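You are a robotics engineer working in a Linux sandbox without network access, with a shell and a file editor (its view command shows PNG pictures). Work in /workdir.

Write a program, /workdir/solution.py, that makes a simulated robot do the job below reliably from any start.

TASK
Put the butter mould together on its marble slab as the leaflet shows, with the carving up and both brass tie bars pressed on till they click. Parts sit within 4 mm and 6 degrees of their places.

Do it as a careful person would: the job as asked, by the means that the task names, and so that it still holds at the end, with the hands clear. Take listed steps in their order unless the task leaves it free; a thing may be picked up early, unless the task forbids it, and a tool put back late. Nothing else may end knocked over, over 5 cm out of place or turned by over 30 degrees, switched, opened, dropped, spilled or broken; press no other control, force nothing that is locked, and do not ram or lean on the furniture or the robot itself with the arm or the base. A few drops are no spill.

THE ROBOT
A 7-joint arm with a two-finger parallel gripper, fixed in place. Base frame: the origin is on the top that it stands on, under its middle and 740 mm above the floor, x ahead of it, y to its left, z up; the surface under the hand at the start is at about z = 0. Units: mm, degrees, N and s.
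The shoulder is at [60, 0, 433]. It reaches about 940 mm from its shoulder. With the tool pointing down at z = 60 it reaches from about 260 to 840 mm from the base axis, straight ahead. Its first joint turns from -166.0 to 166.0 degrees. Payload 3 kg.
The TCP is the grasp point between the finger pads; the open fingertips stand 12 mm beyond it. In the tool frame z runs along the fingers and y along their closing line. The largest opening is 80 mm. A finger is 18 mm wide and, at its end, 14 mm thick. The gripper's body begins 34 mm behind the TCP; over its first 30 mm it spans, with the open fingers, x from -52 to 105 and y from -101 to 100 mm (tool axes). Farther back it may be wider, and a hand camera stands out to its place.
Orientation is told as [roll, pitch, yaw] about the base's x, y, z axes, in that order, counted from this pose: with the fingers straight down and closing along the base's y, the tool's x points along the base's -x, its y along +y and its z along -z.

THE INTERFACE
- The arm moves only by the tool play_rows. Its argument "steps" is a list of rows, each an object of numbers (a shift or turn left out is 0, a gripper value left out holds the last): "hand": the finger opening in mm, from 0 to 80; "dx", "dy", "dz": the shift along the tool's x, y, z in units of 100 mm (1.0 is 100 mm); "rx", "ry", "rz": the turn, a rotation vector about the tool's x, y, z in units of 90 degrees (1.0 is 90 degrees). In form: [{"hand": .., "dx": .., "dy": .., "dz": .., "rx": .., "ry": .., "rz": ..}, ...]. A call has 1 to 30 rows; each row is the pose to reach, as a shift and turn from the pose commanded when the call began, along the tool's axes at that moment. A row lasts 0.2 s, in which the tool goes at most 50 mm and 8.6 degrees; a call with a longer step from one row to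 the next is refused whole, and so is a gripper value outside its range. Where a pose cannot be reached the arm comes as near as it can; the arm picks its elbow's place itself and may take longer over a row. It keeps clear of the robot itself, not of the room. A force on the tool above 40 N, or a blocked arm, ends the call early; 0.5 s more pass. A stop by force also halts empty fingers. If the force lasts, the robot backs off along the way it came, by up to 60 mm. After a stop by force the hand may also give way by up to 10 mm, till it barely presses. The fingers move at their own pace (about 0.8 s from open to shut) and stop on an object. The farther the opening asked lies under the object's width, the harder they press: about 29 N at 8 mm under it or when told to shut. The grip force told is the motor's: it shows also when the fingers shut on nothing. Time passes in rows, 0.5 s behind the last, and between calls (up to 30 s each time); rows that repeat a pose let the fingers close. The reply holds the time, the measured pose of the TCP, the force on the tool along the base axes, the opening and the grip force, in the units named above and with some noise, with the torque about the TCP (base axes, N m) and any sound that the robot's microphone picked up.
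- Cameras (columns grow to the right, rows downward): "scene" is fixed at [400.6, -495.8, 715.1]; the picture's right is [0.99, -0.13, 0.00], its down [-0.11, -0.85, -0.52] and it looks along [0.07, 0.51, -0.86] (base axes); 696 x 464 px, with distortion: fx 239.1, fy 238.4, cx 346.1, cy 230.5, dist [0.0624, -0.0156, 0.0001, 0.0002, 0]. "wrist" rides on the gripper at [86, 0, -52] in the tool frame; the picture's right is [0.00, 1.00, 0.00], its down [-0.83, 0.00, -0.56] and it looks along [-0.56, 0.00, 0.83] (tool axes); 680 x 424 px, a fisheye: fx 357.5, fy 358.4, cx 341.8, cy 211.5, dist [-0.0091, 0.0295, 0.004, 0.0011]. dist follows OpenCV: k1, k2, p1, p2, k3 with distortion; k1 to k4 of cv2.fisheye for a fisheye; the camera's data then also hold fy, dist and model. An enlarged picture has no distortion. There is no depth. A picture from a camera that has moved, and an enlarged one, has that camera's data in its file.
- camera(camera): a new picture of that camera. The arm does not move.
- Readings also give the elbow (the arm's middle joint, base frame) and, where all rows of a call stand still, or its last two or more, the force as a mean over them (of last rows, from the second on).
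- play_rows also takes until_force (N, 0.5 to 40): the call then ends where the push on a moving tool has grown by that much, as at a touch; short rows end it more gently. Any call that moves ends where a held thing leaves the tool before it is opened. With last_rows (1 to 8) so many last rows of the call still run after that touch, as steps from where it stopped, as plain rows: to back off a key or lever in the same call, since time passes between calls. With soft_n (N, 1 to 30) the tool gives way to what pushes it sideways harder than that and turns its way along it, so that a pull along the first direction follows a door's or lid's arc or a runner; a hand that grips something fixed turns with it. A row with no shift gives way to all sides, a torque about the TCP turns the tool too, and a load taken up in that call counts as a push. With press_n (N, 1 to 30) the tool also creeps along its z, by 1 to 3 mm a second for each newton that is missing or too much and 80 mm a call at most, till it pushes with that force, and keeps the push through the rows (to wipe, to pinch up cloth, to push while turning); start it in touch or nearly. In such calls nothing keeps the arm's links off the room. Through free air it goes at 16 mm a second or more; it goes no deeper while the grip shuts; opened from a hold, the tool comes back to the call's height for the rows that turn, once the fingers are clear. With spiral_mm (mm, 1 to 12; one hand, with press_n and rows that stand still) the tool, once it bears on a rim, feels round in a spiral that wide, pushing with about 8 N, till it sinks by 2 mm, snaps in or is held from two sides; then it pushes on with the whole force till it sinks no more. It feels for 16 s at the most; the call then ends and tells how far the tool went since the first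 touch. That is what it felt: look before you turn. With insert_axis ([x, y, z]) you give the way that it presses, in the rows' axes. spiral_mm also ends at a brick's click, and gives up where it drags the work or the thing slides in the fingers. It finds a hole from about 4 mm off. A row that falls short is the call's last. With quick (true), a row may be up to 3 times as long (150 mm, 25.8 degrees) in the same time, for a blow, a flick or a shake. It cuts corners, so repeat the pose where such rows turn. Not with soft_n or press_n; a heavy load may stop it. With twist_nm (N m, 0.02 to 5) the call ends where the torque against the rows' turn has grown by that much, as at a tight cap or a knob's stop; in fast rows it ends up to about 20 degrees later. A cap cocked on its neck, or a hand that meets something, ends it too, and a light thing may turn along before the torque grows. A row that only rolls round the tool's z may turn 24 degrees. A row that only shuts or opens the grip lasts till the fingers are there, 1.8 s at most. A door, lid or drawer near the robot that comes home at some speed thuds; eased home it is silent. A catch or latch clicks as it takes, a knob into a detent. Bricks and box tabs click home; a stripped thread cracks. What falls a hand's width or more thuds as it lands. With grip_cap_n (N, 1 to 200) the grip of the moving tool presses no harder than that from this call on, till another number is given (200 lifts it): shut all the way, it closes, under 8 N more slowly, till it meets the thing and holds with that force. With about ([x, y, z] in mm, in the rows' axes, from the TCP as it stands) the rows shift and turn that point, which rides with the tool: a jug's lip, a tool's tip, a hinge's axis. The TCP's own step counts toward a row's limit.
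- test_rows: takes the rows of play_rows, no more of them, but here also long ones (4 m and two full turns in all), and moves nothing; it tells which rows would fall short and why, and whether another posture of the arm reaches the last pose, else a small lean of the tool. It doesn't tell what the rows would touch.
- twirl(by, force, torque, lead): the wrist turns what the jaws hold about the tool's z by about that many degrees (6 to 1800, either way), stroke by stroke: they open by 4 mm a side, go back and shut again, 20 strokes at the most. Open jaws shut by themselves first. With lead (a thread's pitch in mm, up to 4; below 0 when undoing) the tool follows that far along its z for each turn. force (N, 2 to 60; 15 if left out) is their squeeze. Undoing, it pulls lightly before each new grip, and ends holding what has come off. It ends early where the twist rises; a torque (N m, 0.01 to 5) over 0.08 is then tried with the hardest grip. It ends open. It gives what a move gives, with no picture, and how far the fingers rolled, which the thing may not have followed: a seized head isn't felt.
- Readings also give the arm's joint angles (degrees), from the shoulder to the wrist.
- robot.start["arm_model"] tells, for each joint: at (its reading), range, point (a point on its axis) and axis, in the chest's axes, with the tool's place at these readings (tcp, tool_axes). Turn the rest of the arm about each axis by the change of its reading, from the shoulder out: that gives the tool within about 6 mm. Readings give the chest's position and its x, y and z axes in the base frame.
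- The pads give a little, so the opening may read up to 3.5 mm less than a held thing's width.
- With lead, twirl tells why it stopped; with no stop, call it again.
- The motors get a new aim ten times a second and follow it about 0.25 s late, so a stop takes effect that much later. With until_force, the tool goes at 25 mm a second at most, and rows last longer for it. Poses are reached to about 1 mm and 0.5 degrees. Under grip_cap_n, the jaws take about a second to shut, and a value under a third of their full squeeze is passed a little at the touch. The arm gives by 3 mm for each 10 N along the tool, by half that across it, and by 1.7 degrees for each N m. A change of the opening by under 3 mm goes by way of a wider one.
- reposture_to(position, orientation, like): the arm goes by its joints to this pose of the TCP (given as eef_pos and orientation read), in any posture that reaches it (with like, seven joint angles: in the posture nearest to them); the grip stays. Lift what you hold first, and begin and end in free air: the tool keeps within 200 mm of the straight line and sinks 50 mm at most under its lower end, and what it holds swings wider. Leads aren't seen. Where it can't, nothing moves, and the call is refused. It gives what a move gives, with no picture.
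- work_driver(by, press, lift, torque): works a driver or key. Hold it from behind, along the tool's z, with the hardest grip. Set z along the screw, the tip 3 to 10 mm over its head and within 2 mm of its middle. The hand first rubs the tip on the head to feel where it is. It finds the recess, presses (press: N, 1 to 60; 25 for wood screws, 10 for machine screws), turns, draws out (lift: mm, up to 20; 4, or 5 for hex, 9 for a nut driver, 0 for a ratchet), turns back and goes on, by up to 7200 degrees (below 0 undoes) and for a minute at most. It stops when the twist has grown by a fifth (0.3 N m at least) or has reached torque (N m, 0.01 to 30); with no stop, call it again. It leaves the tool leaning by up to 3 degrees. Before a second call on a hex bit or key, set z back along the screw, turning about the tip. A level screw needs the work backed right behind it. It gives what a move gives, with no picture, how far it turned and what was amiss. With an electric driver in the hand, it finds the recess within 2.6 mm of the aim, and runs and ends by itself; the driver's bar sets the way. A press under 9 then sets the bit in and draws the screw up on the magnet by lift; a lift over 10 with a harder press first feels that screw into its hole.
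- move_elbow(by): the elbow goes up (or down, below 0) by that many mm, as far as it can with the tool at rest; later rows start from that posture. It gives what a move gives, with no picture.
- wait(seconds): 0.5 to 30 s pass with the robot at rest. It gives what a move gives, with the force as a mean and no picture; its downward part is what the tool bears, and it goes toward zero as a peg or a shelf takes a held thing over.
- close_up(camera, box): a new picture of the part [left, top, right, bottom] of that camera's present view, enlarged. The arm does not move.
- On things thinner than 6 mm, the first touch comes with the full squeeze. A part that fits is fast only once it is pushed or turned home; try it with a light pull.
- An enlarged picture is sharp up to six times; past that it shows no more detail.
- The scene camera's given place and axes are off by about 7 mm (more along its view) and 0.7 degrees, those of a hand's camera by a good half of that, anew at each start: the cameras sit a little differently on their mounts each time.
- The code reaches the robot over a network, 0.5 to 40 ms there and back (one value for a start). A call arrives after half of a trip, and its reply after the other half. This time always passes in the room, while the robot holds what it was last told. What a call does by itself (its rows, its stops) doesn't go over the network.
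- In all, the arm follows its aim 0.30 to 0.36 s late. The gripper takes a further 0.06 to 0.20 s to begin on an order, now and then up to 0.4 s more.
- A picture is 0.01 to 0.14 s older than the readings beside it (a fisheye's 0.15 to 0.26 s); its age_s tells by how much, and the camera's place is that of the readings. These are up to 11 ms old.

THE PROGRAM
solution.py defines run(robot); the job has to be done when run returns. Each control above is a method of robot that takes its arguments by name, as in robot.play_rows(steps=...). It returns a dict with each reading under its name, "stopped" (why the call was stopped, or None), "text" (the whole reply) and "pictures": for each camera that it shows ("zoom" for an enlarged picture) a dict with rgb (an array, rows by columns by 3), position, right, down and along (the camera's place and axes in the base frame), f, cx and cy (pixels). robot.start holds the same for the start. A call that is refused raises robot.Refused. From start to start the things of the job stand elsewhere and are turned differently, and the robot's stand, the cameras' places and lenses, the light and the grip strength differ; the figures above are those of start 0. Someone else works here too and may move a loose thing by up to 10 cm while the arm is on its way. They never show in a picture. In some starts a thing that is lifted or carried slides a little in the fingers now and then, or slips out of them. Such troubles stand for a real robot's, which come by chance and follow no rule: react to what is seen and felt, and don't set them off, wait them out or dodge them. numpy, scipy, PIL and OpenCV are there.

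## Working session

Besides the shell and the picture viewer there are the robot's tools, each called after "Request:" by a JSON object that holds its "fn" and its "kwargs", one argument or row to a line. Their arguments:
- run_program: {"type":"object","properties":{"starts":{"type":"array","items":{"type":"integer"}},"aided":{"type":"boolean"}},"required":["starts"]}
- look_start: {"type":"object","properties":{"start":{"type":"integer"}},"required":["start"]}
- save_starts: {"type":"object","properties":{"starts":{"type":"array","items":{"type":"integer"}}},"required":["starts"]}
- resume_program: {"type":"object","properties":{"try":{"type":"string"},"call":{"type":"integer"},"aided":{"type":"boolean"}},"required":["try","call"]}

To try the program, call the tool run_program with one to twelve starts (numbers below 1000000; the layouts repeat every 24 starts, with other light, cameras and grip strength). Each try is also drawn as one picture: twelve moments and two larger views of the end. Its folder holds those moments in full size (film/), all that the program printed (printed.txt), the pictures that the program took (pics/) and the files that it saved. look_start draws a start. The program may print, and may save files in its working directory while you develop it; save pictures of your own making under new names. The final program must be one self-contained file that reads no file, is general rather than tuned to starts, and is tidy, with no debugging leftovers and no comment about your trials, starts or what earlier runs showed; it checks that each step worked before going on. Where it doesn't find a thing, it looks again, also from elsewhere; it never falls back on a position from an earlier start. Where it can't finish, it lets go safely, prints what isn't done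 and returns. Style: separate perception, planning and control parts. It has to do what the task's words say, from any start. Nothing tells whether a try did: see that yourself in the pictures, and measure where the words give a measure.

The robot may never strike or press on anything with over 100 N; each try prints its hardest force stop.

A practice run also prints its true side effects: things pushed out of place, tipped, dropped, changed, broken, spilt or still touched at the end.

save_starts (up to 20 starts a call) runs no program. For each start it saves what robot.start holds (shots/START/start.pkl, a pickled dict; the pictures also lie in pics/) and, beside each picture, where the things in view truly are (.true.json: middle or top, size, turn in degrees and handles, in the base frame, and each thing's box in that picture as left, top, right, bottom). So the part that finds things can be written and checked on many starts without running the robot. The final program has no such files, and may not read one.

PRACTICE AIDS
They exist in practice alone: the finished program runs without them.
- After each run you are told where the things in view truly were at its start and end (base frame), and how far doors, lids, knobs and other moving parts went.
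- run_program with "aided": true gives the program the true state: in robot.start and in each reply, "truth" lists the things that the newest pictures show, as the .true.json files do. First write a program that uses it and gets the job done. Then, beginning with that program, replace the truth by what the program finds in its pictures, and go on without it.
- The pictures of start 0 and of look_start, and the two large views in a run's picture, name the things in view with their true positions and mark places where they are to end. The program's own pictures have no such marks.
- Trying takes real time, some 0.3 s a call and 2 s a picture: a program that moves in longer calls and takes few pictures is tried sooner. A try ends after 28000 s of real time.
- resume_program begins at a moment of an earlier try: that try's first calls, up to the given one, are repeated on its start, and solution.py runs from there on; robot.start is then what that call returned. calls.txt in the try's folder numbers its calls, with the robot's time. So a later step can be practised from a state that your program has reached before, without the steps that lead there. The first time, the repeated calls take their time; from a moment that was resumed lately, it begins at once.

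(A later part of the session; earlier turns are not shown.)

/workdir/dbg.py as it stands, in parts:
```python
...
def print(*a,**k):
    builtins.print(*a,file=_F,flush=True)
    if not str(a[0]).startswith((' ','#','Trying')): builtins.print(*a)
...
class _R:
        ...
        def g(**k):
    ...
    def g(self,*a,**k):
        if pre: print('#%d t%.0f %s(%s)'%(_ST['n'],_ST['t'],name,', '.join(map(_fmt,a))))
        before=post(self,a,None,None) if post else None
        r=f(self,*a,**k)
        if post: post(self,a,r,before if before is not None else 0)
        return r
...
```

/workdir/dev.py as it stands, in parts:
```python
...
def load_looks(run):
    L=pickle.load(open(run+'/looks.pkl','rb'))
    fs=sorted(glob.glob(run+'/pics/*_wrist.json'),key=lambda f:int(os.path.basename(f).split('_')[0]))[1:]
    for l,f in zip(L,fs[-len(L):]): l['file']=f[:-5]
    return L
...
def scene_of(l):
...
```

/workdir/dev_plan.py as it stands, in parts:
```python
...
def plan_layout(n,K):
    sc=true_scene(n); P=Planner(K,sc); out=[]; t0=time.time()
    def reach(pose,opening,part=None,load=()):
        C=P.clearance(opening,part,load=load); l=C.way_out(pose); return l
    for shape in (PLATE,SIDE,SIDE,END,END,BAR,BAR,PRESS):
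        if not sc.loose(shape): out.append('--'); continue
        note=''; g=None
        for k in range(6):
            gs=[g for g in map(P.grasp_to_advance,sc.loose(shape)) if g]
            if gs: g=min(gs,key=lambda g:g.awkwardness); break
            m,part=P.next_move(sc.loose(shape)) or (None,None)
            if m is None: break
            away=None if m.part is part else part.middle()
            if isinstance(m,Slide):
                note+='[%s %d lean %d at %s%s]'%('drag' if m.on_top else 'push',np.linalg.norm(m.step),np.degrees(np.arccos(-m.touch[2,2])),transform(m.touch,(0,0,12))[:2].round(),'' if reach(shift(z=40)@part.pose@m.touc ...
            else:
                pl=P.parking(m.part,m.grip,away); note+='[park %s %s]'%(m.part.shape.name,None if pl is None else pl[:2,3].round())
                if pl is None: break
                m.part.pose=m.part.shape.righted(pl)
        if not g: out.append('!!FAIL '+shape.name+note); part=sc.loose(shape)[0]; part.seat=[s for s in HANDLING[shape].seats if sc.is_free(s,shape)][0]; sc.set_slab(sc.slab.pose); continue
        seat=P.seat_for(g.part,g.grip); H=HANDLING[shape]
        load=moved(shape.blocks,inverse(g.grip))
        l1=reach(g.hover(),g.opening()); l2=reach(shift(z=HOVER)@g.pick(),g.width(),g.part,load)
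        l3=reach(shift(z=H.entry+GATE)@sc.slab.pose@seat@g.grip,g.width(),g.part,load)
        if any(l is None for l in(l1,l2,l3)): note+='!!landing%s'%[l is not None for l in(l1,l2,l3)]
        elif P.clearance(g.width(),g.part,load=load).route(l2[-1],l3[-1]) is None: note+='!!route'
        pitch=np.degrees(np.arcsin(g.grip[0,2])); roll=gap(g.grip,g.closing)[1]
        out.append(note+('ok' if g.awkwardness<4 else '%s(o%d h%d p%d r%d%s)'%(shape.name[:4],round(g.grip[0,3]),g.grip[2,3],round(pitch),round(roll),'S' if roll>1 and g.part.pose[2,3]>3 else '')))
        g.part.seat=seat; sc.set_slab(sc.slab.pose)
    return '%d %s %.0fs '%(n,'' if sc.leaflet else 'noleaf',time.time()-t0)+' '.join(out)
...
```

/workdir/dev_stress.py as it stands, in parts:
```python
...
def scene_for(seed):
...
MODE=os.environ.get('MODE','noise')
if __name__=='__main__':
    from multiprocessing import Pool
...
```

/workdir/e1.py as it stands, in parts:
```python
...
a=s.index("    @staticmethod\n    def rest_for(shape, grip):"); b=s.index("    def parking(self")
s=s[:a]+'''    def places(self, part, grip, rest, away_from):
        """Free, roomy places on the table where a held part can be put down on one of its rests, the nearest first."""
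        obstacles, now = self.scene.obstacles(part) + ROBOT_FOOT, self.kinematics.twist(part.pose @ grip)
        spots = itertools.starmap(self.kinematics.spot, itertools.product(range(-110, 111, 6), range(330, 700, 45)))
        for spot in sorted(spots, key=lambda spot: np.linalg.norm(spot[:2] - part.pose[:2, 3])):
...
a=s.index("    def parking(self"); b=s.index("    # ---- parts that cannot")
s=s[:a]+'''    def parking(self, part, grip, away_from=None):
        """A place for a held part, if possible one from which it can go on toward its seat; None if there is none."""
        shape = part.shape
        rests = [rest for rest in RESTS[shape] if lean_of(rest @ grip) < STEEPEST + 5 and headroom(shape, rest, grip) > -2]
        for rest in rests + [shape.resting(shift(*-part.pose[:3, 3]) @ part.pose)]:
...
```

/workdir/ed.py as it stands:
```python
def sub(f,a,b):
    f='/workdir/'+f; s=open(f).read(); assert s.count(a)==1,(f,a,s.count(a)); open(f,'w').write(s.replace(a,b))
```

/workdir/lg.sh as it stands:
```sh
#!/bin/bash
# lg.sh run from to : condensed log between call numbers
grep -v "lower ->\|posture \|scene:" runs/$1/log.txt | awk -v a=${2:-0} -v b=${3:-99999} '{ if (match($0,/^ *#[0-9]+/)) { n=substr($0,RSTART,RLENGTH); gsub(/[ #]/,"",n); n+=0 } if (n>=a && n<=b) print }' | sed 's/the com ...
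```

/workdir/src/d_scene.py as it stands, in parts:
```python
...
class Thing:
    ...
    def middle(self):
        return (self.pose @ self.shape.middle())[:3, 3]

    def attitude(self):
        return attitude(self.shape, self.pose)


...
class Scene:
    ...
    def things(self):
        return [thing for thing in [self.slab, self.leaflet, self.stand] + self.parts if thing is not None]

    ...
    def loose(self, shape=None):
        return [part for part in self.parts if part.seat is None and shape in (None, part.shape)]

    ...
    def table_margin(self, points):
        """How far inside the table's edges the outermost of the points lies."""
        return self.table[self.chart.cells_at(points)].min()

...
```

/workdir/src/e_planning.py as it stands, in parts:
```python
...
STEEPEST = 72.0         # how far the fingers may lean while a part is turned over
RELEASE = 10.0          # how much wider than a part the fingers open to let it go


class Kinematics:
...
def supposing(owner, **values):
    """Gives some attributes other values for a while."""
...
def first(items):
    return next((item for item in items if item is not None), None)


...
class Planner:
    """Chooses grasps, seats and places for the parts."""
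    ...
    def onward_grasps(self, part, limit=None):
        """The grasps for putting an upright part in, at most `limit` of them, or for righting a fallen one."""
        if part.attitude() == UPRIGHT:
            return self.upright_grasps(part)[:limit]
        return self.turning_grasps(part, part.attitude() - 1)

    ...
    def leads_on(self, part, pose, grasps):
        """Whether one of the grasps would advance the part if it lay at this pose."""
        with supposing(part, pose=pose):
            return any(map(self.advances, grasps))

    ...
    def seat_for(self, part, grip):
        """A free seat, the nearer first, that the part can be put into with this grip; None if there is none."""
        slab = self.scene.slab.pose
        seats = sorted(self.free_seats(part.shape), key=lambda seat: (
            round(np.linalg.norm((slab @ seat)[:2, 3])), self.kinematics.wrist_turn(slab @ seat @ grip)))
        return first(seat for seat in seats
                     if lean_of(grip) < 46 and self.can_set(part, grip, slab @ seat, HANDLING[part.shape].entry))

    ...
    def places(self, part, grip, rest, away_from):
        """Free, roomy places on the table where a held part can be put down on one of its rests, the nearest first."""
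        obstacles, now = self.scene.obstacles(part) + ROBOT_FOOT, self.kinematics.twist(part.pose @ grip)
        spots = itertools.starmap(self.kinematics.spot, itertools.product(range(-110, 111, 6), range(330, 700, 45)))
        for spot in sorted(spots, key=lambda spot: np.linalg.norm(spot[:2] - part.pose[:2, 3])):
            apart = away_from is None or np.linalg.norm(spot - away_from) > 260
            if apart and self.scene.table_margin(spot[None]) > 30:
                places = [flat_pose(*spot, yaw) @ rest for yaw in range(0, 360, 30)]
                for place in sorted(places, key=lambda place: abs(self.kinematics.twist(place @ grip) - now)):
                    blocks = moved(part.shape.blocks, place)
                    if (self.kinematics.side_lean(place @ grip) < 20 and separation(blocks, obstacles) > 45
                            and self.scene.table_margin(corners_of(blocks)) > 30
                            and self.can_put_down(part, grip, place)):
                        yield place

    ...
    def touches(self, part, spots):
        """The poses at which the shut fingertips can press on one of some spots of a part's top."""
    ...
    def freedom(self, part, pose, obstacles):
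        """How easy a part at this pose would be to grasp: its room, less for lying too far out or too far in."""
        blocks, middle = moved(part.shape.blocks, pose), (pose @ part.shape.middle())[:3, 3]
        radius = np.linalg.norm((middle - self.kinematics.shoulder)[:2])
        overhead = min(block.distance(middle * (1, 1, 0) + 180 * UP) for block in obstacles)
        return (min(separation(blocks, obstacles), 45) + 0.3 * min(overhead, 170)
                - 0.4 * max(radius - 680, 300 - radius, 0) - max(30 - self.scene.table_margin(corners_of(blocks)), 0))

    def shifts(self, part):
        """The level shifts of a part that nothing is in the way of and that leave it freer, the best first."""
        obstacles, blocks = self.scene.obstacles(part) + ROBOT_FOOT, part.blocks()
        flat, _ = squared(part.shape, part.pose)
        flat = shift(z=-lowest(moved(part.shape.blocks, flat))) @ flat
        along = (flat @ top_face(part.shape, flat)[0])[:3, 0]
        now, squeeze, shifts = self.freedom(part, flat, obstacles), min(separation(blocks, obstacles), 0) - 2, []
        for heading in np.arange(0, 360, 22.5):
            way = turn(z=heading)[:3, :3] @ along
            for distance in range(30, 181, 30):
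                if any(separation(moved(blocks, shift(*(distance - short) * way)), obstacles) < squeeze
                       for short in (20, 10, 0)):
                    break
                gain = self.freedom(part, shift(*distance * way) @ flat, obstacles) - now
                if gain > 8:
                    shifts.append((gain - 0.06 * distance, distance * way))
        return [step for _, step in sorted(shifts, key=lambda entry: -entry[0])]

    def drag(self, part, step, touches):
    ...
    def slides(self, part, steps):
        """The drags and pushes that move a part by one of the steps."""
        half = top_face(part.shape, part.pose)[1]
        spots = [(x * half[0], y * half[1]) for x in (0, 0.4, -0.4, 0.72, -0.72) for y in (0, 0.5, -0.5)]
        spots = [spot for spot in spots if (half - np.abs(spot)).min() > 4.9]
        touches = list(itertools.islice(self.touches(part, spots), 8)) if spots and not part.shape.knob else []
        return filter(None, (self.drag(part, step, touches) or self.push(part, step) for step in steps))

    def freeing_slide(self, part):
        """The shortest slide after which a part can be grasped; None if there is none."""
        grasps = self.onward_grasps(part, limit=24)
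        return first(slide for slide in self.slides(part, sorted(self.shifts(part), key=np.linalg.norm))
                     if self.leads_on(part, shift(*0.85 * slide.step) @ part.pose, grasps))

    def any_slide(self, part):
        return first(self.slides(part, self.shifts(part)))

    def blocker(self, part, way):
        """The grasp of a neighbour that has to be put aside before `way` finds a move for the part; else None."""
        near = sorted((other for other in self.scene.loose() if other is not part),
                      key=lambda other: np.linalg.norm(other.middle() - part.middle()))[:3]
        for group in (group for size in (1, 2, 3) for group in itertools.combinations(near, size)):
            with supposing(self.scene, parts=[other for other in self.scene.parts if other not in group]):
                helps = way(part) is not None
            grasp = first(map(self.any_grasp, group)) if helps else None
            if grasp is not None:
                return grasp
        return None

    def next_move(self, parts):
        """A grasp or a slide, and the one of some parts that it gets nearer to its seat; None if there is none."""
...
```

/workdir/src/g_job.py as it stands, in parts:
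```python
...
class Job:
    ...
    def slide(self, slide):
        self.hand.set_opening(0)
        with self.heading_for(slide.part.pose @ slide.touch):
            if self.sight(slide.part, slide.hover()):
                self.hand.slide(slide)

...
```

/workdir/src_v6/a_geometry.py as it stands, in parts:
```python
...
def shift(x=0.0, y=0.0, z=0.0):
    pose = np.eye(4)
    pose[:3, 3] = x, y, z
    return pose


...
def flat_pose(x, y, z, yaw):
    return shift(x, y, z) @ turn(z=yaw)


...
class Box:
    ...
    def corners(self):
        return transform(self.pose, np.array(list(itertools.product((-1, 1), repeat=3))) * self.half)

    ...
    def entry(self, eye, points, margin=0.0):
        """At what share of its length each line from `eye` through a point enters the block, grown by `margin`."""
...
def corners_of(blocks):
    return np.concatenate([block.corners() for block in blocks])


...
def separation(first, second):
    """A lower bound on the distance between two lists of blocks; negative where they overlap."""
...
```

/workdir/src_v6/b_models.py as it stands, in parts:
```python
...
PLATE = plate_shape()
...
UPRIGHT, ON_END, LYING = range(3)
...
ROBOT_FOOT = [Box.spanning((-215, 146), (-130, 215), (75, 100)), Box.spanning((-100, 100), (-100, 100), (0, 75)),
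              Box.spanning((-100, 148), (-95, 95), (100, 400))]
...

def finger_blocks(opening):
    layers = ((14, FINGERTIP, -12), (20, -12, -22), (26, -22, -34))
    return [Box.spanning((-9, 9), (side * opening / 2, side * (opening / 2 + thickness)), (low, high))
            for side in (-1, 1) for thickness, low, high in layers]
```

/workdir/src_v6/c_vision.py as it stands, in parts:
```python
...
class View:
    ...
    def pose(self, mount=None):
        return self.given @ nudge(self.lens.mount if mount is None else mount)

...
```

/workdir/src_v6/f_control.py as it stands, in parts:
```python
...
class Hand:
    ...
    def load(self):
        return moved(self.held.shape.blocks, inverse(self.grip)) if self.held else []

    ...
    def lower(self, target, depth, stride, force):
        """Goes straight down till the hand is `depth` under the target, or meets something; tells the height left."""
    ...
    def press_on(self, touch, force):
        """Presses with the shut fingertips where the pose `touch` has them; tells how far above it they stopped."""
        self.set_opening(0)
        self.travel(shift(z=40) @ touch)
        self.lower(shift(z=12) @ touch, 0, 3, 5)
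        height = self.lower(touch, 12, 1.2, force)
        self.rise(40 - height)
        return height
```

```bash
cd /workdir; export OMP_NUM_THREADS=1 OPENBLAS_NUM_THREADS=1; cat > t28.py <<'E'
from dev import *
import cProfile,pstats
L=load_looks('runs/039_start152')
start=pickle.load(open('shots/0/start.pkl','rb'))
l=[l for l in L if l['n']>=75][0]
sc,_=scene_of([l for l in L if l['n']>=64][1]); sc.table_margin=lambda p:100
p=sc.loose(PLATE)[0]; p.pose=flat_pose(380.2,367.4,0,84.6)
pl=Planner(Kinematics(start),sc)
pr=cProfile.Profile(); pr.enable()
t=time.time(); r=pl.next_move([p]); print(r and (type(r[0]).__name__, getattr(r[0],'step',None),r[0].part.shape.name), time.time()-t)
pr.disable(); pstats.Stats(pr).sort_stats('cumtime').print_stats(22)
E
python t28.py | cut -c1-150; grep -n "class Box" -A75 src/a_geometry.py
```

```text
None 83.45141100883484
         18052479 function calls (18049135 primitive calls) in 83.445 seconds

   Ordered by: cumulative time
   List reduced from 231 to 22 due to restriction <22>

   ncalls  tottime  percall  cumtime  percall filename:lineno(function)
        1    0.000    0.000   83.451   83.451 /workdir/src/e_planning.py:626(next_move)
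        3    0.004    0.001   72.844   24.281 /workdir/src/e_planning.py:614(blocker)
        8    0.004    0.001   55.671    6.959 /workdir/src/e_planning.py:449(any_grasp)
       16    1.365    0.085   35.666    2.229 /workdir/src/e_planning.py:393(turning_grasps)
    14081    0.069    0.000   33.949    0.002 /workdir/src/e_planning.py:240(first)
    26689    0.048    0.000   33.863    0.001 /workdir/src/e_planning.py:241(<genexpr>)
    14123    0.018    0.000   33.849    0.002 {built-in method builtins.next}
       16    0.003    0.000   24.187    1.512 /workdir/src/e_planning.py:597(slides)
      144    0.035    0.000   24.182    0.168 /workdir/src/e_planning.py:532(touches)
       16    0.177    0.011   19.524    1.220 /workdir/src/e_planning.py:452(<genexpr>)
    12026    0.231    0.000   19.493    0.002 /workdir/src/e_planning.py:423(can_pick)
13466/12698    0.035    0.000   18.828    0.001 {built-in method builtins.all}
    12314    0.075    0.000   18.707    0.002 /workdir/src/e_planning.py:281(can_pass)
    25133    5.215    0.000   18.176    0.001 /workdir/src/a_geometry.py:149(separation)
   225384    2.673    0.000   15.984    0.000 /workdir/src/a_geometry.py:30(turn)
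        8    0.000    0.000   14.877    1.860 /workdir/src/e_planning.py:611(any_slide)
        8    0.000    0.000   12.718    1.590 /workdir/src/e_planning.py:605(freeing_slide)
    32096    0.893    0.000   12.716    0.000 /workdir/src/e_planning.py:157(headroom)
       16    1.797    0.112   12.179    0.761 /workdir/src/e_planning.py:524(fingertip_poses)
    58074    0.868    0.000   12.135    0.000 /workdir/src/b_models.py:189(finger_blocks)
   228968   11.896    0.000   11.896    0.000 {Rodrigues}
    25140    0.111    0.000   11.475    0.000 /workdir/src/e_planning.py:282(<genexpr>)


101:class Box:
102-    """A block with its middle at the origin of `pose`."""
103-    pose: np.ndarray
104-    half: np.ndarray
105-
106-    @staticmethod
107-    def spanning(xs, ys, zs):
108-        low, high = np.array([sorted(xs), sorted(ys), sorted(zs)], float).T
109-        return Box(shift(*(low + high) / 2), (high - low) / 2)
110-
111-    def moved(self, pose):
112-        return Box(pose @ self.pose, self.half)
113-
114-    def corners(self):
115-        return transform(self.pose, np.array(list(itertools.product((-1, 1), repeat=3))) * self.half)
116-
117-    def distance(self, points):
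118-        """Signed distance of the points from the surface."""
119-        beyond = np.abs(transform(inverse(self.pose), points)) - self.half
120-        return np.linalg.norm(np.maximum(beyond, 0), axis=-1) + np.minimum(beyond.max(axis=-1), 0)
121-
122-    def entry(self, eye, points, margin=0.0):
123-        """At what share of its length each line from `eye` through a point enters the block, grown by `margin`."""
124-        back = inverse(self.pose)
125-        origin = transform(back, eye)
126-        ray = transform(back, points) - origin
127-        ray[np.abs(ray) < 1e-9] = 1e-9
128-        first, second = (-self.half - margin - origin) / ray, (self.half + margin - origin) / ray
129-        enter = np.maximum.reduce(np.moveaxis(np.minimum(first, second), -1, 0).copy())
130-        leave = np.minimum.reduce(np.moveaxis(np.maximum(first, second), -1, 0).copy())
131-        return np.where((enter < leave) & (leave > 0), enter, np.inf)
132-
133-    def hides(self, eye, points, margin):
134-        return self.entry(eye, points, margin) < 1
135-
136-
137-def moved(blocks, pose):
138-    return [block.moved(pose) for block in blocks]
139-
140-
141-def corners_of(blocks):
142-    return np.concatenate([block.corners() for block in blocks])
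143-
144-
145-def lowest(blocks):
146-    return min(block.pose[2, 3] - np.abs(block.pose[2, :3]) @ block.half for block in blocks)
147-
148-
149-def separation(first, second):
150-    """A lower bound on the distance between two lists of blocks; negative where they overlap."""
151-    if not first or not second:
152-        return np.inf
153-    poses = [np.array([block.pose for block in blocks]) for blocks in (first, second)]
154-    halves = [np.array([block.half for block in blocks]) for blocks in (first, second)]
155-    own, other = np.broadcast_arrays(poses[0][:, None, :3, :3].swapaxes(-1, -2),
156-                                     poses[1][None, :, :3, :3].swapaxes(-1, -2))
157-    crossed = np.cross(own[:, :, :, None], other[:, :, None]).reshape(len(first), len(second), 9, 3)
158-    axes = np.concatenate([own, other, crossed], axis=2)
159-    length = np.linalg.norm(axes, axis=-1)
160-    offset = poses[1][None, :, None, :3, 3] - poses[0][:, None, None, :3, 3]
161-    apart = np.abs((axes * offset).sum(axis=-1))
162-    apart -= (np.abs(axes @ own.swapaxes(-1, -2)) * halves[0][:, None, None]).sum(axis=-1)
163-    apart -= (np.abs(axes @ other.swapaxes(-1, -2)) * halves[1][None, :, None]).sum(axis=-1)
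164-    return np.where(length > 1e-3, apart / np.maximum(length, 1e-3), -np.inf).max(axis=-1).min()
```

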